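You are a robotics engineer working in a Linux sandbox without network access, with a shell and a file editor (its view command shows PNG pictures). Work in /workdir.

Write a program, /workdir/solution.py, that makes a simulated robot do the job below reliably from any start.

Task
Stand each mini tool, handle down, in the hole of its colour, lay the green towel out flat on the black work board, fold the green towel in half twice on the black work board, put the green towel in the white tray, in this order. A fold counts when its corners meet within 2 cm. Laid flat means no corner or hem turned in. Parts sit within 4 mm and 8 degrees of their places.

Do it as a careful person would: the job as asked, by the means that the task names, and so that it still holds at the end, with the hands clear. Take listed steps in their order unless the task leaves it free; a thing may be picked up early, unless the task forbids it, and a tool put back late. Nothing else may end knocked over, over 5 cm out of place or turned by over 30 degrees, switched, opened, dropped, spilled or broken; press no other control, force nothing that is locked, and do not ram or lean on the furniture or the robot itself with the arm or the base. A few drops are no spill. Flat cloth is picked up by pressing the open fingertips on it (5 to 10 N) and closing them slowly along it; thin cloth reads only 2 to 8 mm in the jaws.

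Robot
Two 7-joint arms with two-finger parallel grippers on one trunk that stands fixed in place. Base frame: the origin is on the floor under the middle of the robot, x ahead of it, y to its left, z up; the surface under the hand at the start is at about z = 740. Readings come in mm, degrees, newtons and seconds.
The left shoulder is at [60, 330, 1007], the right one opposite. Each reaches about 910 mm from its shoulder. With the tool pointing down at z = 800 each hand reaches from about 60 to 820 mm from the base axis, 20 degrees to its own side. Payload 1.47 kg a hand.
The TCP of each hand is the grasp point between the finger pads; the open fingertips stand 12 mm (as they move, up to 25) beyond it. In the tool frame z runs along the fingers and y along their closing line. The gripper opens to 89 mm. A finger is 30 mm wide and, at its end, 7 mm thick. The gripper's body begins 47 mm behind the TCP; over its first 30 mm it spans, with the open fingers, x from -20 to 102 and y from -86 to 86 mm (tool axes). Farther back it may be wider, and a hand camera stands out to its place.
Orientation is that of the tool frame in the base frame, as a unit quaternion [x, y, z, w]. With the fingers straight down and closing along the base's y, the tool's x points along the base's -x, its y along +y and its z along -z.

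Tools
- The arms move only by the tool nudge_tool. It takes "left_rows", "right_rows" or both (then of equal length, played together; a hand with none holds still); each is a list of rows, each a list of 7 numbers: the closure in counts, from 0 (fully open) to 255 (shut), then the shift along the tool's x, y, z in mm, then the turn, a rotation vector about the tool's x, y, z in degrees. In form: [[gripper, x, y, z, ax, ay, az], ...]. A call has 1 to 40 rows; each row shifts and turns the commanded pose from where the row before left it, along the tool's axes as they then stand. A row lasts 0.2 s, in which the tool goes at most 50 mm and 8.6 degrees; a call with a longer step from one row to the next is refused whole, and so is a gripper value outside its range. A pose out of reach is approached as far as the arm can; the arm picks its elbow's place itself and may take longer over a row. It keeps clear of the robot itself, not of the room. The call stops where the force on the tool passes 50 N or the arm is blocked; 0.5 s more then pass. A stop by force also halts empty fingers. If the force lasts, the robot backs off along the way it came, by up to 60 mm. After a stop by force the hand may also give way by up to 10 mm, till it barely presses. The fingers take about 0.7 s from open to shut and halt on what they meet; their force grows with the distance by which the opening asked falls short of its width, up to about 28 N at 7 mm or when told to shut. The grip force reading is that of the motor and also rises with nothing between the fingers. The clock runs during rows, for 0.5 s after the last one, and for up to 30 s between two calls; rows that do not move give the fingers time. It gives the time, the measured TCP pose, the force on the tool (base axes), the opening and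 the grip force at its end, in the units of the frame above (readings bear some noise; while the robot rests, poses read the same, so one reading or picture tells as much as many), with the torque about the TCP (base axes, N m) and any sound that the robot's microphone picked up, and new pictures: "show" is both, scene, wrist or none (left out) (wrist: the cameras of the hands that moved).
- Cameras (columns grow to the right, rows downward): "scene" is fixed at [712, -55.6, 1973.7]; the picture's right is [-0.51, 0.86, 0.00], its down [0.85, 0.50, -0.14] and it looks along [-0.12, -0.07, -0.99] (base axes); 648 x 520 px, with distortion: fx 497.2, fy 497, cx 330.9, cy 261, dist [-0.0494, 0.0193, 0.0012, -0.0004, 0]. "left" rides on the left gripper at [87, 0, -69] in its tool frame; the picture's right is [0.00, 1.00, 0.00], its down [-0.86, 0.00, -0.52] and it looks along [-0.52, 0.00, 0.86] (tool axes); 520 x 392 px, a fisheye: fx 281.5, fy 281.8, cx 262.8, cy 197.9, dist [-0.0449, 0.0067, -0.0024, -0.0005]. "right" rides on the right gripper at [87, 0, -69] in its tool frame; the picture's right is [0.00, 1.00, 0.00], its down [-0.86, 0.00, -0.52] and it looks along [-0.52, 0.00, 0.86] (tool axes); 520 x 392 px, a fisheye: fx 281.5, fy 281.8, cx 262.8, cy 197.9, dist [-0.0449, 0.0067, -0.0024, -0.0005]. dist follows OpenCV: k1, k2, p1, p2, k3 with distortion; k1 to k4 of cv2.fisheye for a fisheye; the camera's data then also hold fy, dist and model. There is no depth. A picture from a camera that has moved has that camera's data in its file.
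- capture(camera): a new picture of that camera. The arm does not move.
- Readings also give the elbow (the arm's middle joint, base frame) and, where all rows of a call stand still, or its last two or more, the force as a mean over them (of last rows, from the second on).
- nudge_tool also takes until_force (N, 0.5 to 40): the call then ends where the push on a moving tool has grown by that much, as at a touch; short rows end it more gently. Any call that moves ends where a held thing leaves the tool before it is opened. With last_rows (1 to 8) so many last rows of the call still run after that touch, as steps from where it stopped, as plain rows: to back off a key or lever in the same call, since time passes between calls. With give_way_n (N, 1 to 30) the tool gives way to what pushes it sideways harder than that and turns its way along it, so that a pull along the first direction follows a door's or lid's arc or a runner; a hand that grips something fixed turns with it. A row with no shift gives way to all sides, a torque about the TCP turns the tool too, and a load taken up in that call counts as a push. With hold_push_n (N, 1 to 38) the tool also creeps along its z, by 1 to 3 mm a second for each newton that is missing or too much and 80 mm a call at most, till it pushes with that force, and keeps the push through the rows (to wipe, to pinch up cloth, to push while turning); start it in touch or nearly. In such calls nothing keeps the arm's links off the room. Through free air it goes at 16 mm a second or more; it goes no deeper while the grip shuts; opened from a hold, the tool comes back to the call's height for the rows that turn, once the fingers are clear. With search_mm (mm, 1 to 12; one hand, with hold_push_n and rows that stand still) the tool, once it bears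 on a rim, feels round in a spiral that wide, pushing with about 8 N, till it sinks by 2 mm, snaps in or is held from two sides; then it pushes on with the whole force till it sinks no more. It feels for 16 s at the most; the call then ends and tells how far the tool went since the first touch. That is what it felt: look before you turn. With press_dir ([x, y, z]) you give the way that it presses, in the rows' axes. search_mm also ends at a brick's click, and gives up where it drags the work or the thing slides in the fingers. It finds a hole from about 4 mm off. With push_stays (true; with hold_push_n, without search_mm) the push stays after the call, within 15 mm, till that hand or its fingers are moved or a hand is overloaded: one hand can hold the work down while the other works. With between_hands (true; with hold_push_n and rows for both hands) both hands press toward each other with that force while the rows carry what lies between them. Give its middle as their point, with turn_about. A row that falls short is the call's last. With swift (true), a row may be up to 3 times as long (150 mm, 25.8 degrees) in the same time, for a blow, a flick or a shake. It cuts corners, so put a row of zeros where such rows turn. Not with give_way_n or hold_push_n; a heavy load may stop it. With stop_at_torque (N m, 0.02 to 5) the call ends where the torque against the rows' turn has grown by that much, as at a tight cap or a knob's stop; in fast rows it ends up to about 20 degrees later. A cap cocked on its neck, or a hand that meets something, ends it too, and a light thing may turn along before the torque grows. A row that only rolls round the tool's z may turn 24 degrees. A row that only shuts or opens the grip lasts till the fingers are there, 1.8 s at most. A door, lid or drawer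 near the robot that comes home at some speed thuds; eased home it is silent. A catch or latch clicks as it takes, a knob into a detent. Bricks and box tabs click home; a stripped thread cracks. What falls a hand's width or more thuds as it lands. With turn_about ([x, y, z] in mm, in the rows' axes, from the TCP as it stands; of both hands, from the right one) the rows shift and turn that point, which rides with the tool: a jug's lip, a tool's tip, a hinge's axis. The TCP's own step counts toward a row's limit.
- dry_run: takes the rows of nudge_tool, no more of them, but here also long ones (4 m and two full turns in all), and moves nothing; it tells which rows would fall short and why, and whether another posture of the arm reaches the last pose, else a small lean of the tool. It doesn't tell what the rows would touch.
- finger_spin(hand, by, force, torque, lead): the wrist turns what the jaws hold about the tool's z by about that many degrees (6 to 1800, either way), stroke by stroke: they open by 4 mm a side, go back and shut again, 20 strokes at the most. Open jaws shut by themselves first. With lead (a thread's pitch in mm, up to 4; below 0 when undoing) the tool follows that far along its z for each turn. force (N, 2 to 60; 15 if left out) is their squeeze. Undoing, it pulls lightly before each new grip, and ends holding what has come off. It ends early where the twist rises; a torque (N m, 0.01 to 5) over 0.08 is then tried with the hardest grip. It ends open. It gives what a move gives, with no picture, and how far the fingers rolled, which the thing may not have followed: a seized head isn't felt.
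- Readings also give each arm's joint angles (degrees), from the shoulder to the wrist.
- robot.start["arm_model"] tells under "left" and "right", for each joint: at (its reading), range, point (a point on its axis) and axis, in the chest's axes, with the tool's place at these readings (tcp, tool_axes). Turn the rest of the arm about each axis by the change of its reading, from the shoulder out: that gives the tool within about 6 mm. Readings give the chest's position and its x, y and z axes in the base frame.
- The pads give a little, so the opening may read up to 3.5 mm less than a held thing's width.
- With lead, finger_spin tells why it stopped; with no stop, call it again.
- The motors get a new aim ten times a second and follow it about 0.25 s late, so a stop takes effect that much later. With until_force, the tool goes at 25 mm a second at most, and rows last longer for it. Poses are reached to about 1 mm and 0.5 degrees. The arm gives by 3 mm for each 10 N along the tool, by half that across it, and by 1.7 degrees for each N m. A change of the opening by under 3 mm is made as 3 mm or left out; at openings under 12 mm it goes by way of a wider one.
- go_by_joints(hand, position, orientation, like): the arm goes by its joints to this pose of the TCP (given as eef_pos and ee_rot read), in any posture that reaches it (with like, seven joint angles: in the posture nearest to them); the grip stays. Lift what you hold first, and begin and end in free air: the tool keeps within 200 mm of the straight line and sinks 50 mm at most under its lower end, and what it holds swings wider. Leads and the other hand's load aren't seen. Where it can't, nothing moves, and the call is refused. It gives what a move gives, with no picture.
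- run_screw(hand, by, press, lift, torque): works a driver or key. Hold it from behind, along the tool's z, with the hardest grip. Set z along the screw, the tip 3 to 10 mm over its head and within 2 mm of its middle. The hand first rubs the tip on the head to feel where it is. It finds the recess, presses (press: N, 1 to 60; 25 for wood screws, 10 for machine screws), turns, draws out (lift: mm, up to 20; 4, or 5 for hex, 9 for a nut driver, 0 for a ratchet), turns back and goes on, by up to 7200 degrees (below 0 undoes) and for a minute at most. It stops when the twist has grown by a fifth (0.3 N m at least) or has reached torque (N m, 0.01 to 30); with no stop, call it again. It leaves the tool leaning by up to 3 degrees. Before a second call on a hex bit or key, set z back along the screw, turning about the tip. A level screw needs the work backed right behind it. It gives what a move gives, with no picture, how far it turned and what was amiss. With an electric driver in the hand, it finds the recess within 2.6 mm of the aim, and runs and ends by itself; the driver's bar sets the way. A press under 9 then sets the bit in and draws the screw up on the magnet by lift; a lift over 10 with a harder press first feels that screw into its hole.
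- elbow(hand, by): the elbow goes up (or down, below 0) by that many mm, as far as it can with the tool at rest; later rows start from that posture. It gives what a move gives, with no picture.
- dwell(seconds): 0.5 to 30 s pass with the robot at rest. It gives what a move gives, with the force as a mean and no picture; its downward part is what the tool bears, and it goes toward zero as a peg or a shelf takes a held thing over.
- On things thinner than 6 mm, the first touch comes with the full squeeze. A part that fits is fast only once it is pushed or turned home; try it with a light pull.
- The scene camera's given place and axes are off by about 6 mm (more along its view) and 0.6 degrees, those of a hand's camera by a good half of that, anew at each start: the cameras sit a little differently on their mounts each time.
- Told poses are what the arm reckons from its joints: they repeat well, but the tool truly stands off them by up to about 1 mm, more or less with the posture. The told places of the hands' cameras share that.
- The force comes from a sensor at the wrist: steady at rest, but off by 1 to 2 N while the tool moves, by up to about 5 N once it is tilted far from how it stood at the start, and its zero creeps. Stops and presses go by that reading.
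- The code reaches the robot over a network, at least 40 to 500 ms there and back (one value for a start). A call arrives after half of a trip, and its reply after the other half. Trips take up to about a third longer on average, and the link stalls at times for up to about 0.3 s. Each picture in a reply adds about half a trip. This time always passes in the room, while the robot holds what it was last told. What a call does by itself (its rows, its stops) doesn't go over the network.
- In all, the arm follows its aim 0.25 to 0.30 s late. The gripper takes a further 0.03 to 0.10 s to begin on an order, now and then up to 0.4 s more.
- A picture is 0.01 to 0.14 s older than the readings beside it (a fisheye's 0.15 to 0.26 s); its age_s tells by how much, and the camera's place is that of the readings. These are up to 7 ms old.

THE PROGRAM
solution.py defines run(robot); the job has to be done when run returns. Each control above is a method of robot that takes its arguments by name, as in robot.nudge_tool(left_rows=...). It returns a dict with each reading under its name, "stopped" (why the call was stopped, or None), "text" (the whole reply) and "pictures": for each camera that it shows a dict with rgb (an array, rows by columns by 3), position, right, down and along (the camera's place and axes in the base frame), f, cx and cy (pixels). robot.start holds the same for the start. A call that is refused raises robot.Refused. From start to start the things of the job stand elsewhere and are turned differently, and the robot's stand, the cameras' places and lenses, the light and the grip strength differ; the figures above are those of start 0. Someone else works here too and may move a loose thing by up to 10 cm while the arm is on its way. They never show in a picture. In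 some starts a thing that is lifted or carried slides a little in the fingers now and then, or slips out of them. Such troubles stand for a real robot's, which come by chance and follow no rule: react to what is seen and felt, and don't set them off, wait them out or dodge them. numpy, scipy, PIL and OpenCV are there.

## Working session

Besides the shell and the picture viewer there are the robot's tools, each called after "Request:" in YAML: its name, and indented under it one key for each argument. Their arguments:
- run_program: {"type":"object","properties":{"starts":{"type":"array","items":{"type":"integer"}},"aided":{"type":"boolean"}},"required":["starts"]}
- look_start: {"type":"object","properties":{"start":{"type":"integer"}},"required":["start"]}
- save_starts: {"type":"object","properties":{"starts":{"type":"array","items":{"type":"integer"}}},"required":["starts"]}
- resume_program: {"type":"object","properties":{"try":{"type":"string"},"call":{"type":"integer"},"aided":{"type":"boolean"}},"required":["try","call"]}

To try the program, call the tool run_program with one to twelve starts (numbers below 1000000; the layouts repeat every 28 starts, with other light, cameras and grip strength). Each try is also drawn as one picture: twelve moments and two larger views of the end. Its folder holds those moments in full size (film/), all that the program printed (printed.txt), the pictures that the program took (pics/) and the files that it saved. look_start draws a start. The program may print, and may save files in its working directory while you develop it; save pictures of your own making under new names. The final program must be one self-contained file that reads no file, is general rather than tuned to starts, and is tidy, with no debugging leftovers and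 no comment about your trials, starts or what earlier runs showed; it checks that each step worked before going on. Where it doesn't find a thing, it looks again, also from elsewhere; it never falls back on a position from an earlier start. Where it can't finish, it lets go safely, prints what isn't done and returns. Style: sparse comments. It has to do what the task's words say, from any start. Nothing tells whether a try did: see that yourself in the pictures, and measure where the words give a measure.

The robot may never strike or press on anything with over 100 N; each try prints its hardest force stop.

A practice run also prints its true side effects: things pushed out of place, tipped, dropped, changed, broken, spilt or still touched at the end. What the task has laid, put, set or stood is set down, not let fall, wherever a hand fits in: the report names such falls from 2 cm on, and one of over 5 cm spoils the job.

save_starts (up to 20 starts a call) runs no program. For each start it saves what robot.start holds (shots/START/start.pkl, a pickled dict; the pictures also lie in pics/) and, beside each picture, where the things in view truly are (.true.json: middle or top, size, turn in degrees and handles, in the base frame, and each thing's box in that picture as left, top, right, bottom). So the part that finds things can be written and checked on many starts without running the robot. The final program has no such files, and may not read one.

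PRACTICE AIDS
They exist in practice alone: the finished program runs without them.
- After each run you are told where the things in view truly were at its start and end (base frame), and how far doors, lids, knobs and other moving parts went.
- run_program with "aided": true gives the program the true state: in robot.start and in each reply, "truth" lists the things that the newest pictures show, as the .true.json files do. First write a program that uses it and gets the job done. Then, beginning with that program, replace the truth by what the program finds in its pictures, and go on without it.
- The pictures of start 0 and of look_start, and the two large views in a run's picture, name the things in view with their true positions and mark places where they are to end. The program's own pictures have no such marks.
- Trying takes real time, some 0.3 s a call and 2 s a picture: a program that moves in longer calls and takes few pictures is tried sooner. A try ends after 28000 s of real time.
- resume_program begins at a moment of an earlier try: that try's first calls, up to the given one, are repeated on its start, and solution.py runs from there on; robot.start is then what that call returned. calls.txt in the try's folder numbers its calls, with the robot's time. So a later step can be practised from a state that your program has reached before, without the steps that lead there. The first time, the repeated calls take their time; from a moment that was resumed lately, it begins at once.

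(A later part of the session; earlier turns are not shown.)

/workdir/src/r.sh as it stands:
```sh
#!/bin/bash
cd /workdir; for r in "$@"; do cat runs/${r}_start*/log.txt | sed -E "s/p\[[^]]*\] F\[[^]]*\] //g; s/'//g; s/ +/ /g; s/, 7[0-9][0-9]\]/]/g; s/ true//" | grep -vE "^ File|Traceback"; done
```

```bash
cd /workdir; for s in 90 85 88; do echo == $s; sed -n '/GAP1/,$p' runs/033_start$s/log.txt | sed -E "s/p\[[^]]*\] F\[[^]]*\] //g; s/'//g; s/ +/ /g; s/area.*//" | cut -c1-230; done; ls runs/033_start85/pics | grep png | tail -22 | tr '\n' ' '
```

```text
== 90
GAP1 fold1 [6, -3] [2, -2] real 532
 look t 137.1 centre [585.7 -91.5] yaw 1.0 [301.1 288. ] [205.1 211.9] 
 overhang [8. 8.1] edge 445.4 t 137.1 true [[736, 17, 751], [436, 10, 754], [433, 8, 750], [733, 11, 750]]
 stopped: stopped in row 8 (right hand): the force on the tool passed its limit at 53 N (the reading
 raised l w3.3 g4 | r w2.0 g20
 up t 159.1 true [[733, 12, 751], [456, 6, 794], [455, 5, 789], [732, 6, 750]]
 raised {left: array([601.4, 6. , 751. ]), right: array([ 603.3, -151.8, 751. ])} t 163.0 true [[597, 25, 751], [442, 5, 949], [441, 4, 945], [597, 19, 750]]
 laid t 168.9 true [[608, 24, 751], [600, 26, 773], [599, 25, 769], [608, 18, 750]]
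 look t 182.5 centre [537.9 -75.7] yaw -2.6 [154.4 120.1] [219.3 214.9] 
GAP2 MAX 13 rel [[0, 6, 1], [11, 8, 3], [5, 7, 5]] [154.4 120.1] [219.3 214.9]
 look t 202.5 centre [ 549.7 -164.1] yaw 0.4 [215.9 221.2] [155. 117.] 
 overhang [12.8] edge 446.1 t 202.5 true [[446, -99, 751], [443, -88, 753], [443, -95, 755], [452, -99, 750]]
 look t 212.2 centre [ 538.2 -158.4] yaw 4.4 [186.5 218.8] [154.1 151.6] 
 overhang [9.6] edge 445.5 t 212.2 true [[444, -99, 751], [440, -88, 753], [438, -96, 755], [450, -100, 750]]
 tray [ 624. -458.5] 0 true [625.0, -460.0, 764.0] edge 445.5288344574501
 raised l w39.6 g0 | r w2.0 g7
 up t 233.9 true [[449, -99, 751], [444, -88, 752], [453, -95, 790], [455, -99, 750]]
 over t 241.7 true [[602, -323, 750], [607, -296, 761], [759, -390, 996], [710, -384, 807]]
 laid t 248.0 true [[615, -302, 750], [618, -286, 752], [539, -387, 766], [645, -394, 766]]
 look t 257.7 centre [ 659.7 -379.5] yaw -7.0 [113.5 217. ] [186.1 167.4] 
GAP3 MAX 130 rel [[-29, 92, -16], [-26, 108, -14], [-104, 4, -12]] [113.5 217. ] [186.1 167.4] t 257.7 real 1362
== 85
GAP1 fold1 [9, -3] [5, -3] real 491
 look t 134.1 centre [592.1 -92.4] yaw 1.5 [298.2 305.2] [210.8 211. ] 
 overhang [14.6 16.7] edge 446.2 t 134.1 true [[742, 19, 751], [443, 8, 754], [440, 2, 750], [740, 10, 750]]
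 look t 144.8 centre [587.4 -92.6] yaw 1.0 [298.1 307.1] [208.9 210. ] 
 overhang [11.6 10.7] edge 446.4 t 144.8 true [[738, 17, 751], [440, 9, 754], [437, 4, 750], [736, 9, 750]]
 raised l w2.7 g17 | r w2.7 g28
 up t 167.8 true [[739, 17, 751], [464, 6, 796], [463, 3, 792], [736, 9, 750]]
 raised {left: array([605.7, 9. , 751. ]), right: array([ 610.9, -145.4, 751. ])} t 171.8 true [[600, 27, 751], [449, 5, 954], [448, 2, 950], [598, 18, 750]]
 laid t 178.0 true [[610, 26, 750], [601, 26, 779], [600, 24, 774], [605, 18, 750]]
 look t 192.4 centre [550. -74.8] yaw 1.7 [155.8 160.1] [215.1 205.2] 
GAP2 MAX 22 rel [[4, 8, 1], [20, 10, 1], [11, 6, 4]] [155.8 160.1] [215.1 205.2]
 look t 213.3 centre [ 544.5 -176.5] yaw -1.1 [205.9 216. ] [157.2 161. ] 
 overhang [16.2] edge 446.3 t 213.3 true [[442, -114, 751], [442, -98, 751], [445, -108, 754], [451, -119, 750]]
 look t 225.5 centre [ 539. -177.8] yaw -0.1 [206. 214.] [159. 162.] 
 overhang [10.3] edge 446.2 t 225.5 true [[436, -116, 751], [435, -99, 751], [438, -110, 754], [445, -120, 750]]
 tray [ 626.5 -459.4] 0 true [625.0, -460.0, 764.0] edge 446.1886563193683
 raised l w39.6 g0 | r w3.6 g28
 up t 248.0 true [[449, -124, 788], [460, -103, 799], [471, -113, 801], [444, -126, 750]]
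 over t 255.8 true [[735, -407, 1003], [749, -383, 1011], [754, -394, 1013], [745, -436, 817]]
 laid t 262.5 true [[532, -402, 759], [535, -384, 772], [549, -391, 778], [644, -469, 762]]
 look t 269.2 centre [ 621.8 -452.6] yaw -6.7 [192.6 216.8] [109.4 170. ] 
GAP3 MAX 146 rel [[-114, 68, -8], [-118, 87, -8], [-113, 79, -4]] [192.6 216.8] [109.4 170. ] t 269.2 real 1392
== 88
GAP1 fold1 [8, -4] [6, -3] real 438
 look t 119.6 centre [592.5 -94.9] yaw 1.6 [300.2 302.2] [210.9 211. ] 
 overhang [13.1 18.1] edge 445.9 t 119.6 true [[741, 18, 751], [441, 4, 754], [438, -2, 750], [738, 10, 750]]
 look t 128.8 centre [586.7 -94.4] yaw 1.0 [298.1 305.1] [210.9 211. ] 
 overhang [ 9.8 10.8] edge 445.7 t 128.8 true [[737, 16, 751], [438, 6, 754], [435, 0, 750], [733, 9, 750]]
 raised l w2.4 g28 | r w2.9 g28
 up t 149.2 true [[737, 13, 751], [473, 4, 792], [473, -3, 791], [734, 6, 750]]
 raised {left: array([614.7, -27.5, 751. ]), right: array([ 601.8, -184.8, 751. ])} t 152.7 true [[612, -8, 751], [459, 3, 949], [459, -4, 948], [608, -16, 750]]
 laid t 158.1 true [[621, -9, 751], [598, -10, 774], [597, -17, 771], [616, -17, 750]]
 look t 173.1 centre [ 545.1 -113.3] yaw 0.5 [152. 143.] [213. 206.] 
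GAP2 MAX 15 rel [[5, 8, 1], [3, 5, 3], [-6, -1, 6]] [152. 143.] [213. 206.]
 look t 187.8 centre [ 543.9 -172.1] yaw -0.8 [205.1 213. ] [151.1 145. ] 
 overhang [19.6] edge 444.9 t 187.8 true [[439, -96, 751], [442, -97, 753], [447, -107, 755], [447, -100, 750]]
 look t 198.2 centre [ 534.7 -170.8] yaw -0.0 [205. 212.] [149. 146.] 
 overhang [10.3] edge 445.6 t 198.2 true [[430, -96, 750], [432, -98, 752], [437, -108, 755], [438, -100, 749]]
 tray [ 627.2 -457.5] 0 true [625.0, -460.0, 764.0] edge 445.6208637636874
 raised l w39.7 g0 | r w4.5 g28
 up t 217.4 true [[457, -97, 799], [462, -100, 801], [471, -110, 799], [448, -103, 786]]
 over t 224.8 true [[738, -386, 1011], [748, -387, 1015], [754, -397, 1014], [725, -397, 997]]
 laid t 231.1 true [[536, -386, 779], [546, -386, 781], [552, -395, 780], [529, -393, 763]]
 look t 236.8 centre [ 622.4 -465.3] yaw -5.4 [210.9 208. ] [142.5 143.8] 
GAP3 MAX 18 rel [[-5, 3, 2], [4, 4, 3], [11, -6, 6]] [210.9 208. ] [142.5 143.8] t 236.8 real 1241
050_right.png 051_left.png 051_right.png 057_right.png 065_right.png 072_right.png 084_left.png 084_right.png 085_left.png 085_right.png 087_left.png 087_right.png 089_left.png 089_right.png 092_right.png 102_right.png 109_right.png 110_right.png 120_right.png 121_right.png 122_right.png 126_right.png 
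```

```bash
cd /workdir; ls; ls src dev; cat src/core.py; cat src/towel.py
```

```text
__pycache__
dev
pics
runs
shots
solution.py
src
start0
tmp
dev:
base.py
cl.py
e1.py
e2.py
e3.py
e4.py
e5.py
e6.py
e7.py
fake.py
ik_scoop.py
kin.py
mk.sh
model.py
off.py
sheet.py
t1.py
t2.py
t3.py
tab2.py
tv1.py
tv2.py
v1.py
zoom.py

src:
S.json
b.sh
core.py
dbg.py
dbg_tools.py
dbg_towel.py
mk.sh
mkx.py
r.sh
rep.sh
see_tools.py
see_towel.py
tools.py
towel.py
towel_old.py
v.json
v0.json
x1.py
x10.py
x11.py
x12.py
x13.py
x14.py
x2.py
x3.py
x4.py
x5.py
x6.py
x7.py
x8.py
x9.py
xc.py
xr.py
xt.py
import copy
import itertools
import math

import cv2
import numpy as np
from scipy.optimize import least_squares
from scipy.spatial.transform import Rotation

X, Y, Z = np.eye(3)
HANDS = ("left", "right")
FULL_OPEN = 88.7
CAMERA, CAMERA_TILT = np.array([87.0, 0, -69]), 31
UPRIGHT = (0, 10, 0, 90, 0, 80)
CRUISE = 990
ELBOW_BEND = 44  # a straighter elbow can tip over to its other side


class Trouble(Exception):
    pass


def unit(v):
    v = np.asarray(v, float)
    return v / (np.linalg.norm(v) + 1e-12)


def norm(v):
    return float(np.linalg.norm(v))


def flat(v):
    return np.array([v[0], v[1], 0.0])


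def at_height(p, z):
    return np.array([p[0], p[1], float(z)])


def heading(v):
    return math.degrees(math.atan2(v[1], v[0]))


def turn(axis, degrees):
    x, y, z = unit(axis)
    k = np.array([[0, -z, y], [z, 0, -x], [-y, x, 0]])
    t = math.radians(degrees)
    return np.eye(3) + math.sin(t) * k + (1 - math.cos(t)) * k @ k


def rotvec(R):
    return Rotation.from_matrix(R).as_rotvec()


def frame(camera_side, fingers=-Z):
    """Tool orientation with the fingers along `fingers` and the camera toward `camera_side`."""
    z = unit(fingers)
    x = unit(camera_side - z * (camera_side @ z))
    return np.column_stack([x, np.cross(z, x), z])


def finger_reach(width):
    return float(np.interp(width, [0, 12, 26, 37, 54, 72.5, 88.8], [24.8, 25.3, 25.2, 24.3, 22.3, 18.6, 12.3]))


def between(a, b, step, degrees):
    return max(1, math.ceil(norm(b[0] - a[0]) / step), math.ceil(math.degrees(norm(rotvec(a[1].T @ b[1]))) / degrees))


def blend(a, b, n):
    w = rotvec(a[1].T @ b[1])
    return [(a[0] + (b[0] - a[0]) * k / n, a[1] @ Rotation.from_rotvec(w * k / n).as_matrix()) for k in range(1, n + 1)]


class Camera:
    def __init__(self, picture, opening=None):
        self.opening = opening
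        self.rgb = np.ascontiguousarray(picture["rgb"], dtype=np.uint8)
        self.pos = np.array(picture["position"], float)
        axes = np.array([picture["right"], picture["down"], picture["along"]], float).T
        self.R = Rotation.from_matrix(axes).as_matrix()
        self.f = np.array([picture["f"], picture.get("fy", picture["f"])], float)
        self.c = np.array([picture["cx"], picture["cy"]], float)
        self.k = np.array(picture.get("dist", np.zeros(5)), float)
        self.fisheye = picture.get("model") == "fisheye"

    def corrected(self, error):
        """This camera shifted (mm) and turned (degrees) along its own axes."""
        other = copy.copy(self)
        other.pos = self.pos + self.R @ error[:3]
        other.R = self.R @ Rotation.from_rotvec(error[3:], degrees=True).as_matrix()
        return other

    def project(self, points):
        points = np.asarray(points, float)
        q = (points.reshape(-1, 3) - self.pos) @ self.R
        k = self.k
        if self.fisheye:
            r = np.hypot(q[:, 0], q[:, 1]) + 1e-9
            t = np.minimum(np.arctan2(r, q[:, 2]), 1.5)
            t2 = t * t
            uv = q[:, :2] * (t * (1 + t2 * (k[0] + t2 * (k[1] + t2 * (k[2] + t2 * k[3])))) / r)[:, None]
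        else:
            x, y = np.clip(q[:, :2] / np.maximum(q[:, 2:], 1), -2, 2).T
            r = x * x + y * y
            g = 1 + r * (k[0] + r * (k[1] + r * k[4]))
            uv = np.column_stack([x * g + 2 * k[2] * x * y + k[3] * (r + 2 * x * x),
                                  y * g + k[2] * (r + 2 * y * y) + 2 * k[3] * x * y])
        return (uv * self.f + self.c).reshape(points.shape[:-1] + (2,))

    def rays(self, pixels):
        K = np.array([[self.f[0], 0, self.c[0]], [0, self.f[1], self.c[1]], [0, 0, 1]])
        undo = cv2.fisheye.undistortPoints if self.fisheye else cv2.undistortPoints
        xy = undo(np.asarray(pixels, float).reshape(-1, 1, 2), K, self.k).reshape(-1, 2)
        d = np.column_stack([xy, np.ones(len(xy))]) @ self.R.T
        return d / np.linalg.norm(d, axis=1, keepdims=True)

    def on_level(self, pixels, z):
        d = self.rays(pixels)
        return self.pos + d * ((z - self.pos[2]) / np.minimum(d[:, 2], -1e-3))[:, None]

    def sees(self, points):
        """Whether the points fall in the picture and clear of the camera's own gripper."""
        uv = self.project(points)
        inside = ((uv > 2) & (uv < np.array(self.rgb.shape[1::-1]) - 3)).all(-1)
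        if self.opening is None:
            return inside
        across, down = np.moveaxis((uv - self.c) / self.f, -1, 0)
        gap = (abs(across) < self.opening / 290 - 0.03) & (down < 0.5)
        tips = 0.14 + np.clip(1.3 * abs(abs(across) - 0.45) - 0.05, 0, 0.25) if self.opening > 80 else 0.08
        return inside & (np.hypot(across, down) < 0.97) & (gap | (down < tips))

    def sample(self, points, image=None):
        uv = self.project(points).astype(np.float32)
        return cv2.remap(self.rgb if image is None else image, uv[..., 0], uv[..., 1], cv2.INTER_LINEAR)


class Grid:
    """Points of a level patch: rows run along `u`, columns to its left."""

    def __init__(self, centre, half_u, half_v, step, u=X):
        self.u, self.v, self.step = unit(flat(u)), unit(np.cross(Z, u)), step
        self.origin = np.asarray(centre, float) - self.u * half_u - self.v * half_v
        rows, cols = np.mgrid[:int(2 * half_u / step) + 1, :int(2 * half_v / step) + 1]
        self.points = self.point(np.stack([cols, rows], -1))

    def point(self, cell):
        cell = np.asarray(cell, float) * self.step
        return self.origin + cell[..., 1:] * self.u + cell[..., :1] * self.v


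class Arm:
    def __init__(self, start, hand):
        m = start["arm_model"][hand]
        chest, axes = np.array(start["chest position"], float), np.array(start["chest axes"], float)
        self.home, self.limits = np.array(m["at"], float), np.array(m["range"], float) + [5, -5]
        self.limits[3, 0] = ELBOW_BEND
        self.points = np.array(m["point"]) @ axes + chest
        self.axes = np.array([unit(a) for a in np.array(m["axis"]) @ axes])
        self.tcp = np.array(m["tcp"]) @ axes + chest
        self.R = Rotation.from_matrix((np.array(m["tool_axes"]) @ axes).T).as_matrix()
        self.shoulder = self.points[0]

    def forward(self, q):
        R, t = np.eye(3), np.zeros(3)
        points, axes = np.zeros((7, 3)), np.zeros((7, 3))
        for i in range(7):
            points[i], axes[i] = R @ self.points[i] + t, R @ self.axes[i]
            S = turn(axes[i], q[i] - self.home[i])
            R, t = S @ R, S @ (t - points[i]) + points[i]
        return R @ self.tcp + t, R @ self.R, points, axes

    def solve(self, q, p, R, rounds=12):
        q = np.array(q, float)
        for _ in range(rounds):
            p0, R0, points, axes = self.forward(q)
            error = np.r_[p - p0, 200 * rotvec(R @ R0.T)]
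            if norm(error) < 0.5:
                break
            J = np.r_[np.cross(axes, p0 - points).T, 200 * axes.T]
            for _ in range(3):
                d = np.degrees(J.T @ np.linalg.solve(J @ J.T + 100 * np.eye(6), error))
                stuck = ((q + d < self.limits[:, 0]) & (d < 0)) | ((q + d > self.limits[:, 1]) & (d > 0))
                if not stuck.any():
                    break
                J[:, stuck] = 0
            q = np.clip(q + d * min(1, 15 / (abs(d).max() + 1e-9)), self.limits[:, 0], self.limits[:, 1])
        return q, norm(error)

    def follow(self, q, poses):
        """Joint angles along straight moves through `poses`, and the largest miss."""
        trace, miss, last = [np.array(q, float)], 0.0, self.forward(q)[:2]
        for pose in poses:
            for p, R in blend(last, pose, between(last, pose, 40, 10)):
                q, error = self.solve(trace[-1], p, R)
                trace.append(q)
                miss = max(miss, error)
            last = pose
        return np.array(trace), miss


class Robot:
    def __init__(self, robot):
        self.api, self.state, self.pictures = robot, robot.start, {}
        self.arms = {h: Arm(robot.start, h) for h in HANDS}
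        self.asked = {h: self.width(h) for h in HANDS}
        self.mount_error = {name: np.zeros(6) for name in (*HANDS, "scene")}
        self.note(robot.start)

    def note(self, reply):
        if "left_eef_pos" in reply:
            self.state = reply
        for name, picture in (reply.get("pictures") or {}).items():
            cam = Camera(picture, self.width(name) if name in HANDS else None)
            self.pictures[name] = cam.corrected(self.mount_error[name])
        return reply

    def pose(self, h):
        return np.array(self.state[h + "_eef_pos"], float), Rotation.from_quat(self.state[h + "_ee_rot"]).as_matrix()

    def joints(self, h):
        return np.array(self.state[h + "_joint angles"], float)

    def width(self, h):
        return float(self.state[h + "_gripper_width"])

    def force(self, h):
        return np.array(self.state[h + "_contact_force"], float)

    def look(self, camera):
        self.note(self.api.capture(camera=camera))
        return self.pictures[camera]

    @staticmethod
    def row(width, shift=(0, 0, 0), spin=(0, 0, 0)):
        return [float(np.clip(255 * (1 - width / FULL_OPEN), 0, 255)), *map(float, shift), *map(float, spin)]

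    def play(self, rows, show="none", **options):
        return self.note(self.api.nudge_tool(**{h + "_rows": r for h, r in rows.items()}, show=show, **options))

    def go(self, goals, step=45, degrees=8, width=None, look=False, **options):
        """Straight moves through each hand's poses; returns why it stopped early, or None."""
        self.asked.update(width or {})
        last = {h: self.pose(h) for h in goals}
        path = {h: [] for h in goals}
        for poses in zip(*goals.values()):
            n = max(between(last[h], pose, step, degrees) for h, pose in zip(goals, poses))
            for h, pose in zip(goals, poses):
                path[h] += blend(last[h], pose, n)
                last[h] = pose
        if look:
            path = {h: poses + poses[-1:] * 3 for h, poses in path.items()}
        total = len(next(iter(path.values())))
        for first in range(0, total, 40):
            rows = {}
            for h in goals:
                poses = [self.pose(h)] + path[h][first:first + 40]
                rows[h] = [self.row(self.asked[h], R.T @ (q - p), np.degrees(rotvec(R.T @ S)))
                           for (p, R), (q, S) in zip(poses, poses[1:])]
            reply = self.play(rows, "wrist" if look and first + 40 >= total else "none", **options)
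            if reply["stopped"]:
                return reply["stopped"]
            if any(norm(self.pose(h)[0] - path[h][:first + 40][-1][0]) > 12 for h in goals):
                return "fell short"
        return None

    def move(self, goals, **options):
        why = self.go(goals, **options)
        if why:
            raise Trouble("a move ended early: " + why)

    def shift(self, shifts, n=1, width=None, rest=0, show="none", **options):
        """Shifts from the commanded pose in `n` rows, easing the grip to `width` on the way."""
        rows = {}
        for h, shift in shifts.items():
            begin, end = self.asked[h], self.asked[h] if width is None else width
            step = self.pose(h)[1].T @ shift / n
            rows[h] = [self.row(begin + (end - begin) * (k + 1) / n, step) for k in range(n)] + [self.row(end)] * rest
            self.asked[h] = end
        return self.play(rows, show, **options)

    def posture(self, h, pose, seed=UPRIGHT):
        """Joint angles near `seed` that reach the pose, or None."""
        arm, found = self.arms[h], []
        for roll in (-120, 0, 120):
            trace, miss = arm.follow([*seed, roll], [pose])
            if miss < 1:
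                found.append(trace[-1])
        return min(found, key=lambda q: abs(q[2] - seed[2]) + abs(q[4] - seed[4]) + abs(q[6]), default=None)

    def fly(self, h, pose, seed=UPRIGHT, width=None, look=True):
        """Goes to a pose high above the work, by the joints if a straight move would end in a poor posture."""
        q = self.posture(h, pose, seed)
        if q is None:
            raise Trouble("a pose is out of reach")
        trace, miss = self.arms[h].follow(self.joints(h), [pose])
        if miss > 1 or abs(trace[-1] - q).max() > 35:
            p, R = self.pose(h)
            if p[2] < CRUISE:
                self.go({h: [(at_height(p, CRUISE), R)]})
            self.note(self.api.go_by_joints(hand=h, position=[float(c) for c in pose[0]], like=[float(a) for a in q],
                                            orientation=Rotation.from_matrix(pose[1]).as_quat().tolist()))
        self.move({h: [pose]}, width=width and {h: width}, look=look)
        return self.pictures.get(h)

    def viewpoint(self, h, target, height, side, above_centre=15):
        """A pose that shows `target` from as nearly overhead as the arm allows, the camera toward `side`."""
        back = unit(flat(self.arms[h].shoulder - target))
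        for distance in range(0, 500, 30):
            eye = target + Z * height + back * distance
            R = frame(side, target - eye) @ turn(Y, CAMERA_TILT - above_centre)
            if self.posture(h, (eye - R @ CAMERA - back * 15, R)) is not None:
                return eye - R @ CAMERA, R
        raise Trouble("a place is out of sight")


PINCH_OPENING = 50
SIDES = {"left": 1, "right": -1}
ELBOW_OUT = (-30, 45, 45, 90, -40, 70)


def tip_pose(tip, R, opening=10):
    """The pose that puts the fingers' lowest edge at `tip`."""
    lower = R[:, 0] * 15 * np.sign(R[2, 0]) * (abs(R[2, 0]) > 0.05)
    lower = lower + R[:, 1] * (opening / 2 + 3) * np.sign(R[2, 1]) * (abs(R[2, 1]) > 0.05) * Z
    return tip - R[:, 2] * finger_reach(opening) + lower, R


def pin_pose(pin, side, tilt, opening):
    """The pose that puts the far finger's inner edge on `pin`, the near finger lower by `tilt`."""
    R = frame(side, turn(-Y, tilt) @ -Z)
    return pin - R[:, 2] * finger_reach(opening) - R[:, 1] * np.sign(R[0, 1]) * opening / 2, R


class Towel:
    """Lays the towel out, folds it twice and puts it in the tray."""

    def __init__(self, bot, block):
        self.bot, self.block = bot, block
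        self.seen = self.board_edge = self.tray = None

    def look(self, height=430, side=Y, z=BOARD + 2):
        around = self.block.centre - Y * 235 if self.seen is None else self.seen.centre
        for offset in (0 * X, 0 * X, -Y * 150, Y * 120, -X * 150, X * 120):
            target = at_height(around + offset, BOARD)
            cam = self.bot.fly("right", self.bot.viewpoint("right", target, height, side, 13), width=FULL_OPEN)
< truncated 22 characters >d_towel(cam, target, z=z)
            if seen and seen.whole:
                self.seen = seen
                return seen
            around, height = seen.centre - offset if seen else around, min(height + 50, 470)
        raise Trouble("the towel is not in sight")

    def find_tray(self):
        around = self.seen.centre - Y * 300 if self.tray is None else self.tray[0]
        for offset in (0 * X, 0 * X, -Y * 120, Y * 120, -X * 120):
            target = at_height(around + offset, TRAY_RIM)
            cam = self.bot.fly("right", self.bot.viewpoint("right", target, 380, Y), width=FULL_OPEN)
            tray = find_tray(cam, target)
            if tray and norm(tray[0] - target) < 70:
                self.tray = tray
                return
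            around = tray[0] - offset if tray else around
        raise Trouble("the tray is not in sight")

    def leaning(self, h, tips, R, toward, seed=UPRIGHT, most=45):
        """`R` with the fingers tipped `toward` just enough to reach all `tips`."""
        for lean in range(0, most + 1, 3):
            S = turn(np.cross(-Z, toward), lean) @ R
            if all(self.bot.posture(h, tip_pose(tip, S), seed) is not None for tip in tips):
                return S
        return None

    def bring(self, poses, seeds=None, opening=PINCH_OPENING):
        """Brings the hands, one after the other, over the given poses."""
        bot = self.bot
        for h in sorted(poses, reverse=True):
            seed = (seeds or {}).get(h, UPRIGHT)
            p, R = poses[h]
            high = at_height(p, CRUISE)
            while bot.posture(h, (high, R), seed) is None:
                high = high + unit(flat(bot.arms[h].shoulder - high)) * 20
            bot.fly(h, (high, R), seed, look=False)
        bot.move({h: [(p + Z * 120, R)] for h, (p, R) in poses.items()}, width=dict.fromkeys(poses, opening))

    def touch(self, poses, opening, push):
        bot = self.bot
        bot.move({h: [(p + Z * 35, R), (p + Z * 2, R)] for h, (p, R) in poses.items()}, width=dict.fromkeys(poses, opening))
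        bot.shift({h: 0 * Z for h in poses}, 5, hold_push_n=push)

    def slide(self, centre, u):
        """Presses on the leading part of the flat towel and slides it to a new place."""
        bot, now = self.bot, self.seen
        Rz = turn(Z, heading(u) - heading(now.u))
        ahead = (centre - now.centre) @ now.u
        poses, goals = {}, {}
        for h in V['hands'] if ahead > 0 else HANDS:
            for x in range(V['x' + h[0]] if ahead > 0 else -V['xb'], -170, -15):
                tip = now.centre + now.u * x + now.v * SIDES[h] * (125 if len(V['hands']) > 1 or ahead < 0 else 0)
                while self.block.clearance(tip) < 62:
                    tip = tip - now.v * 4
                goal = centre + Rz @ (tip - now.centre)
                R = self.leaning(h, [tip + Z * 120, goal + Z * 80], frame(-SIDES[h] * Y), X, most=33)
                if R is not None:
                    poses[h], goals[h] = tip_pose(tip, R), goal - tip
                    break
        self.bring(poses, opening=8)
        self.touch(poses, 8, V['push'])
        n = math.ceil(max(norm(shift) for shift in goals.values()) / V['sv'])
        bot.shift({h: flat(shift) for h, shift in goals.items()}, n, rest=1, hold_push_n=V['push'])
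        bot.shift({h: Z * 90 for h in poses}, 3)
        self.clear_left()

    def clear_left(self):
        p, R = self.bot.pose("left")
        if p[1] < self.block.centre[1]:
            away = (np.array([400, self.block.centre[1] + 40, CRUISE]), frame(-Y))
            self.bot.move({"left": [(at_height(p + unit(flat(away[0] - p)) * 20, 935), R), away]})

    def pinch_spots(self, seen):
        return {"left": seen.centre + seen.v * 124 + seen.u * V['b1'], "right": seen.centre - seen.v * 134 + seen.u * V['b1']}

    def is_flat(self, seen):
        return (abs(seen.lengths - TOWEL[0]).max() < 22 and abs(seen.widths - TOWEL[1]).max() < 18
                and seen.area > 0.94 * TOWEL.prod())

    def lay_out(self):
        seen = self.look()
        self.board_edge = find_board_edge(self.bot.pictures["right"], seen.centre[1])
        if self.board_edge is None:
            raise Trouble("the work board is not in sight")
        self.find_tray()
        self.lane = min(self.block.holes[:, 1].min() - 217, self.tray[0][1] + 330)
        for _ in range(4):
            on_board = seen.points[:, 0].min() > self.board_edge + 3
            if on_board and min(self.block.clearance(p) for p in seen.points[::5]) > 14:
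                break
            self.slide(np.array([self.board_edge + TOWEL[0] / 2 + 16, self.lane, BOARD + 2]), X)
            seen = self.look()
        else:
            raise Trouble("the towel is not on the board")
        if not self.is_flat(seen):
            raise Trouble("the towel is not flat")

    def within_reach(self):
        def reached(spot, v):
            return self.block.clearance(spot) > 60 and self.bot.posture("left", tip_pose(spot + Z * 60, frame(-v))) is not None

        for _ in range(3):
            if reached(self.pinch_spots(self.seen)["left"], self.seen.v):
                return
            x = self.seen.centre[0]
            while not reached(np.array([x + 12, self.lane + 124, BOARD]), Y) and x > 480:
                x -= 8
            self.slide(np.array([x, self.lane, BOARD + 2]), X)
            self.look()
        raise Trouble("the towel is out of reach")

    def pinch(self, spots, opening=PINCH_OPENING, push=7, rows=8, drift=X * 0.1):
        bot = self.bot
        self.touch({h: tip_pose(p, R, opening) for h, (p, R) in spots.items()}, opening, push)
        bot.shift(dict.fromkeys(spots, drift), rows, width=0, rest=3, hold_push_n=push)
        bot.shift({h: Z * 22 for h in spots}, 2, rest=1, show="wrist")
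        if min(bot.width(h) for h in spots) < 1:
            raise Trouble("the pinch is empty")

    def lay(self, ends, d, hang, travel, brush, dip):
        """Sweeps the hanging halves along `d` until they trail, and lays them down with the crease at `ends`."""
        bot = self.bot
        path = [(hang + 12, 0), (hang - dip, brush), (0.45 * hang, brush + 0.52 * (travel - brush)), (22, travel - 12), (7, travel)]
        poses = {h: [tip_pose(tip + Z * up + d * (gone - travel), R if gone else R0) for up, gone in path]
                 for h, (tip, R0, R) in ends.items()}
        bot.move({h: poses[h][:1] for h in ends}, step=22, look=True)
        self.mark('over')
        bot.move({h: poses[h][1:] for h in ends}, step=V['lv'], look=True)
        self.mark('laid')
        bot.shift({h: d * 8 for h in ends}, 2, width=32)
        bot.move({h: [(bot.pose(h)[0] + d * 22 + Z * 10, bot.pose(h)[1]), (bot.pose(h)[0] + d * 14 + Z * 60, bot.pose(h)[1])]
                  for h in ends}, step=18)

    def mark(self, tag):
        pass

    def first_fold(self):
        bot = self.bot
        self.within_reach()
        seen = self.seen
        spots = {h: (tip, frame(-SIDES[h] * seen.v)) for h, tip in self.pinch_spots(seen).items()}
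        self.bring({h: tip_pose(*spot) for h, spot in spots.items()})
        self.pinch(spots)
        self.mark('up')
        bot.move({h: [tip_pose(tip + Z * 205 - X * 70, R)] for h, (tip, R) in spots.items()}, step=20)
        span, ends = norm(spots["left"][0] - spots["right"][0]), {}
        for h in HANDS:
            tip, R = np.array([self.board_edge + 210, self.lane - 5 + SIDES[h] * span / 2, BOARD + 1]), frame(-SIDES[h] * Y)
            ends[h] = (tip, R, self.leaning(h, [tip + X * 22 + Z * 90], R, X))
        self.lay(ends, X, 186, V['T1'], V['B1'], V['dip1'])
        self.clear_left()
        self.seen.centre = np.array([self.board_edge + 125, self.lane, BOARD])
        self.look(330)

    def twist(self, spot, moves):
        """Presses the right hand's open fingers on the folded towel, then shifts and turns it."""
        bot, rows = self.bot, []
        R = frame(X if sum(spin for _, spin in moves) > 30 else Y)
        pose = tip_pose(at_height(spot, BOARD + 3), R, FULL_OPEN)
        bot.move({"right": [(pose[0] + Z * 90, R)]}, width={"right": FULL_OPEN})
        self.touch({"right": pose}, FULL_OPEN, 5)
        for shift, spin in moves:
            n = max(2, math.ceil(norm(flat(shift)) / 10), math.ceil(abs(spin) / V['deg']))
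            for _ in range(n):
                rows.append(bot.row(FULL_OPEN, R.T @ flat(shift) / n, (0, 0, -spin / n)))
                R = turn(Z, spin / n) @ R
        for first in range(0, len(rows), 39):
            bot.play({"right": rows[first:first + 39] + [bot.row(FULL_OPEN)]}, hold_push_n=5)
        bot.shift({"right": Z * 90}, 3)

    def overhang(self, spin, insets, y):
        """Turns the towel by `spin` and slides its near side just over the board's edge, its left side to `y`.
        Returns the points of that side which lie `insets` from its left end."""
        seen = self.seen
        depth, width = seen.widths.mean(), seen.lengths.mean()
        pivot = np.array([self.board_edge + math.hypot(depth, width) / 2, self.lane, BOARD])
        goal = np.array([self.board_edge + depth / 2 - V['over'], y - width / 2, BOARD])
        self.twist(seen.centre, [(pivot - seen.centre, 0), (0 * Z, spin - heading(seen.u)), (goal - pivot, 0)])
        seen.centre = goal
        for _ in range(5):
            seen = self.look(300)
            edge = find_board_edge(self.bot.pictures["right"], seen.centre[1]) or self.board_edge
            spots = [seen.edge(seen.corners[0] - seen.v * inset + seen.u * 50, -seen.u, 13) for inset in insets]
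            excess = np.array([edge - V['over'] - spot[0] for spot in spots])
            self.mark('overhang %s edge %.1f' % (V['over'] - excess, edge))
            if abs(excess).max() < 2.5:
                self.board_edge = edge
                return spots
            spin = -heading(np.cross(spots[0] - spots[-1], Z) if len(spots) > 1 else seen.u)
            shift = X * (excess.mean() + np.clip(excess.mean(), -2, 2))
            self.twist(np.mean(spots, axis=0) + X * 80, [(shift, spin)])
        raise Trouble("the towel doesn't stay at the board's edge")

    def edge_pinch(self, spots, side, depth, layers):
        """Grips all layers at the overhang: one finger pins them, the other takes their edges from below the board's top."""
        bot, height = self.bot, BOARD + 1.2 * layers
        pins = {h: at_height(spot + X * depth, height) for h, spot in spots.items()}
        wide, narrow = depth + 11, max(pin[0] for pin in pins.values()) - self.board_edge + 3.5

        def tilt(opening):
            return math.degrees(math.asin((height - BOARD + 7.2) / (opening + 7)))

        poses = {h: pin_pose(pin, side, tilt(wide), wide) for h, pin in pins.items()}
        self.bring(poses, opening=wide)
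        self.touch(poses, wide, V['pin'])
        stages = ([(tilt(w), w) for w in np.linspace(wide, narrow, 8)], [(t, narrow) for t in np.linspace(tilt(narrow), V['te'], 7)],
                  [(V['te'], w) for w in np.linspace(narrow, 0, 7)])
        for stage in stages:
            rows = {}
            for h, pin in pins.items():
                poses = [pin_pose(pin, side, *step) for step in stage]
                rows[h] = [bot.row(w, R.T @ (q - p), np.degrees(rotvec(R.T @ S)))
                           for (p, R), (q, S), (_, w) in zip(poses, poses[1:], stage[1:])] + [bot.row(stage[-1][1])] * 2
                bot.asked[h] = stage[-1][1]
            bot.play(rows, hold_push_n=V['pin'])
        bot.shift({h: Z * 30 for h in pins}, 3, rest=3, show="wrist")
        self.mark('up')
        if min(bot.width(h) for h in pins) < 1:
            raise Trouble("the pinch is empty")

    def second_fold(self):
        bot, R = self.bot, frame(-Y)
        insets = (V['inl'], self.seen.lengths.mean() - V['inr'])
        spots = dict(zip(HANDS, self.overhang(-90, insets, self.block.holes[:, 1].min() - V['gap'])))
        self.edge_pinch(spots, -Y, V['f'], 2)
        tips = {h: at_height(bot.pose(h)[0] - Y * SIDES[h], BOARD) for h in HANDS}
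        bot.move({h: [tip_pose(tip + Z * 110, R), tip_pose(at_height(tip, BOARD + V['H']) - X * 15, R)] for h, tip in tips.items()},
                 step=16, look=True)
        far = {}
        for h, tip in tips.items():
            seen = find_towel(bot.pictures[h], tip + X * 170, 100)
            if not seen:
                raise Trouble("the towel's far end is not in sight")
            corner = seen.points[np.argmax(seen.points @ (X + Y * SIDES[h]))]
            far[h] = seen.edge(corner - Y * SIDES[h] * V['in' + h[0]] - X * 30, X, 13)
        self.mark('raised %s' % far)
        v = unit(far["left"] - far["right"])
        u, R = np.cross(v, Z), frame(-v)
        ends = {"left": at_height(far["left"], BOARD) - u * V['f']}
        ends["right"] = ends["left"] - v * norm(tips["left"] - tips["right"])
        path = ((92, 135), (52, 95), (V['back'], 50), (V['back'] - 28, 22), (V['back'] - 28 - V['drag'], V['zend']))
        leans = {h: self.leaning(h, [end + u * 45 + Z * 50], R, X) for h, end in ends.items()}
        bot.move({h: [tip_pose(end - u * back + Z * up, R if up > 60 else leans[h]) for back, up in path] for h, end in ends.items()},
                 step=14, look=True)
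        self.mark('laid')
        bot.shift({h: u * V['adv'] for h in HANDS}, 4, width=V['rel'], rest=2)
        bot.shift({h: Z * 70 - u * 8 for h in HANDS}, 6, rest=3, show="wrist")
        self.clear_left()
        self.seen.centre = (ends["left"] + ends["right"]) / 2 - u * 40
        self.look(300, z=BOARD + 4)

    def into_tray(self):
        bot = self.bot
        spot = self.overhang(90, [V['in3']], self.lane + 40)[0]
        self.find_tray()
        self.edge_pinch({"right": spot}, Y, V['f3'], 4)
        u = self.tray[1]
        v, hang = np.cross(Z, u), self.seen.lengths.mean() - V['f3'] + 12
        end = at_height(self.tray[0], TRAY_FLOOR) - u * (self.seen.lengths.mean() / 2 - V['f3'])
        end = end + v * (self.seen.widths.mean() / 2 - V['in3'])
        R = frame(v)
        S = self.leaning("right", [end + u * (hang + 10) + Z * (hang + 45)], R, u)
        tip = at_height(bot.pose("right")[0], BOARD)
        path = [(tip + Z * 120 + X * 40, R), (tip + Z * (hang + 45) + X * 150, R), (end + u * (hang + 10) + Z * (hang + 45), S)]
        bot.move({"right": [tip_pose(*step) for step in path]}, step=20, look=True)
        self.mark('over')
        path = [(end + u * (hang * a) + Z * (hang * b + 6), S if b > 0.5 else R) for a, b in ((1.04, 1), (0.75, 0.84), (0.35, 0.45), (0.08, 0.1), (0, 0))]
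        bot.move({"right": [tip_pose(*step) for step in path]}, step=14, look=True)
        self.mark('laid')
        bot.shift({"right": -u * 18}, 4, width=36, rest=2)
        bot.shift({"right": Z * 90 + u * 5}, 6)
        self.seen.centre = at_height(self.tray[0], TRAY_FLOOR)
        self.look(330, z=TRAY_FLOOR + 5)
```

```bash
cd /workdir; cat src/x5.py src/mk.sh mk.sh src/b.sh src/rep.sh src/dbg.py src/dbg_towel.py src/xt.py 2>/dev/null; cat src/v.json v.json 2>/dev/null
```

```text
V = dict(hands=HANDS, xl=90, xr=120, xb=110, push=4, sv=10, b1=2, lv=18, T1=290, B1=130, dip1=30, deg=6, over=10, pin=7, te=2, inl=18, inr=30, gap=62, f=24, H=185, back=34, drag=25, zend=9, adv=22, rel=40, in3=58, f3=26, tools=0, tray=1)
def run(robot):
    V.update(VARIANTS[START]); log(VARIANTS[START])
    bot = Robot(robot); tools = Tools(bot)
    try:
        tools.run() if V['tools'] else tools.survey()
    except Trouble:
        import traceback; log(traceback.format_exc()[-500:]); park(bot, 'left')
    T = Towel(bot, tools.block)
    T.lay_out(); T.first_fold(); T.second_fold(); V['tray'] and T.into_tray()
cd /workdir/src; python3 mkx.py v.json core.py dbg.py see_tools.py tools.py dbg_tools.py see_towel.py towel.py dbg_towel.py x5.py
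#!/bin/bash
# b.sh xfile start 'json'
cd /workdir/src; echo "{\"$2\": $3}" > v.json; python3 mkx.py v.json core.py dbg.py see_tools.py tools.py see_towel.py towel.py dbg_towel.py xt.py $1 >/dev/null
#!/bin/bash
cd /workdir; date; for d in runs/$1_start*; do echo "== ${d#runs/}"; grep -hE "${2:-^\{|GAP|stopped|Error|Trouble|raised|protr|Refused}" $d/log.txt | sed -E "s/p\[[^]]*\] F\[[^]]*\] //g; s/'//g; s/hem \[.*protrusion/protr/; s/ +/ /g; s/ real [0-9]+//" | tr '\n' ';' ; echo; done


import os, pickle, time, builtins
np.set_printoptions(precision=1, suppress=True, linewidth=170)
TRUTH = {}
START = int(os.getcwd().split('start')[-1].split('_')[0]) if 'start' in os.getcwd() else -1
def log(*a):
    with open('log.txt', 'a') as f: builtins.print(*a, file=f)
_note = Robot.note
def _note2(self, reply):
    for t in reply.get("truth") or []:
        if "centre" in t: TRUTH[t["name"]] = t
    if reply.get("stopped") and 'changed by as' not in reply["stopped"]: log("   stopped:", reply["stopped"][:90])
    for l in reply.get("text", "").split("\n"):
        if any(w in l for w in ("out of reach", "sound", "heard", "clear of", "thud")): log("   TEXT t", reply.get("t"), l[:170])
    return _note(self, reply)
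Robot.note = _note2
def tc():
    return np.array(TRUTH["green towel"]["own_corners"], float) if "green towel" in TRUTH else np.zeros((4, 3))
def ptc(bot, tag):
    log(tag, "t", bot.state["t"], "true", tc().astype(int).tolist())
def sh(bot, tag, hands=HANDS):
    log(tag, " | ".join("%s p%s F%s w%.1f g%.0f" % (h[0], bot.pose(h)[0], bot.force(h), bot.width(h), bot.state[h + "_grasp_force"]) for h in hands))
def dump(name, obj):
    pickle.dump(obj, open(name + ".pkl", "wb"))

def print(*a): log('PRINT', *a)
def wrap(cls, name, after=None, before=None):
    f = getattr(cls, name)
    def g(self, *a, **k):
        if before: before(self, *a, **k)
        r = f(self, *a, **k)
        if after: after(self, r, *a, **k)
        return r
    setattr(cls, name, g)
T0 = time.time()

def gaps():
    t = tc(); f = lambda a, b: (t[a] - t[b])[:2].astype(int).tolist()
    return 'fold1 %s %s fold2 MAX %d rel %s' % (f(3, 0), f(2, 1), max(norm(a - b) for a in t for b in t), (t - t[3])[:3].astype(int).tolist())
def _mark(s, tag):
    if tag == 'up': sh(s.bot, '  raised')
    ptc(s.bot, '  ' + tag)
Towel.mark = _mark
def _lk(s, r, *a, **k):
    t = tc(); log('  look t', s.bot.state['t'], 'centre', r.centre[:2], 'yaw %.1f' % heading(r.u), r.lengths, r.widths, 'area %.3f' % (r.area / TOWEL.prod()), 'true', t[:, :2].astype(int).tolist(), 'err', (r.centre - t.mean(0))[:2])
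wrap(Towel, 'look', _lk)
wrap(Towel, 'find_tray', lambda s, r: log('  tray', s.tray[0][:2], '%.0f' % heading(s.tray[1]), 'true', TRUTH.get('white tray', {}).get('centre'), 'edge', s.board_edge))
wrap(Towel, 'slide', None, lambda s, c, u: log(' SLIDE', (c - s.seen.centre)[:2], 'turn %.0f' % -heading(s.seen.u), 'to', c[:2]))
wrap(Towel, 'first_fold', lambda s, r: log('GAP1', gaps().split('fold2')[0], 'real', int(time.time() - T0)))
wrap(Towel, 'second_fold', lambda s, r: log('GAP2', gaps().split('fold2')[1], r'%s %s' % (s.seen.lengths, s.seen.widths)))
wrap(Towel, 'into_tray', lambda s, r: log('GAP3', gaps().split('fold2')[1], s.seen.lengths, s.seen.widths, 't', s.bot.state['t'], 'real', int(time.time() - T0)))
def twist(bot, R, at, moves, push):
    p = tip_pose(at, R, FULL_OPEN)
    bot.move({'right': [(p[0] + Z * 70, R)]}, width={'right': FULL_OPEN})
    Towel(bot, None).touch({'right': p}, FULL_OPEN, push)
    rows = []
    for shift, spin in moves:
        n = max(1, math.ceil(norm(shift) / 8), math.ceil(abs(spin) / V['deg']))
        for _ in range(n):
            rows.append(bot.row(FULL_OPEN, R.T @ flat(shift) / n, (0, 0, -spin / n))); R = turn(Z, spin / n) @ R
    for k in range(0, len(rows), 39):
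        bot.play({'right': rows[k:k + 39] + [bot.row(FULL_OPEN)]}, hold_push_n=push)
    bot.shift({'right': Z * 200}, 5, rest=3, show='wrist')
    return R
{"84": {"f":20}, "85": {"f":24}, "86": {"f":30}, "88": {"f":37}, "89": {"f":24}, "90": {"f":20,"te":6}, "96": {"f":24}, "99": {"f":30,"te":6}}
```

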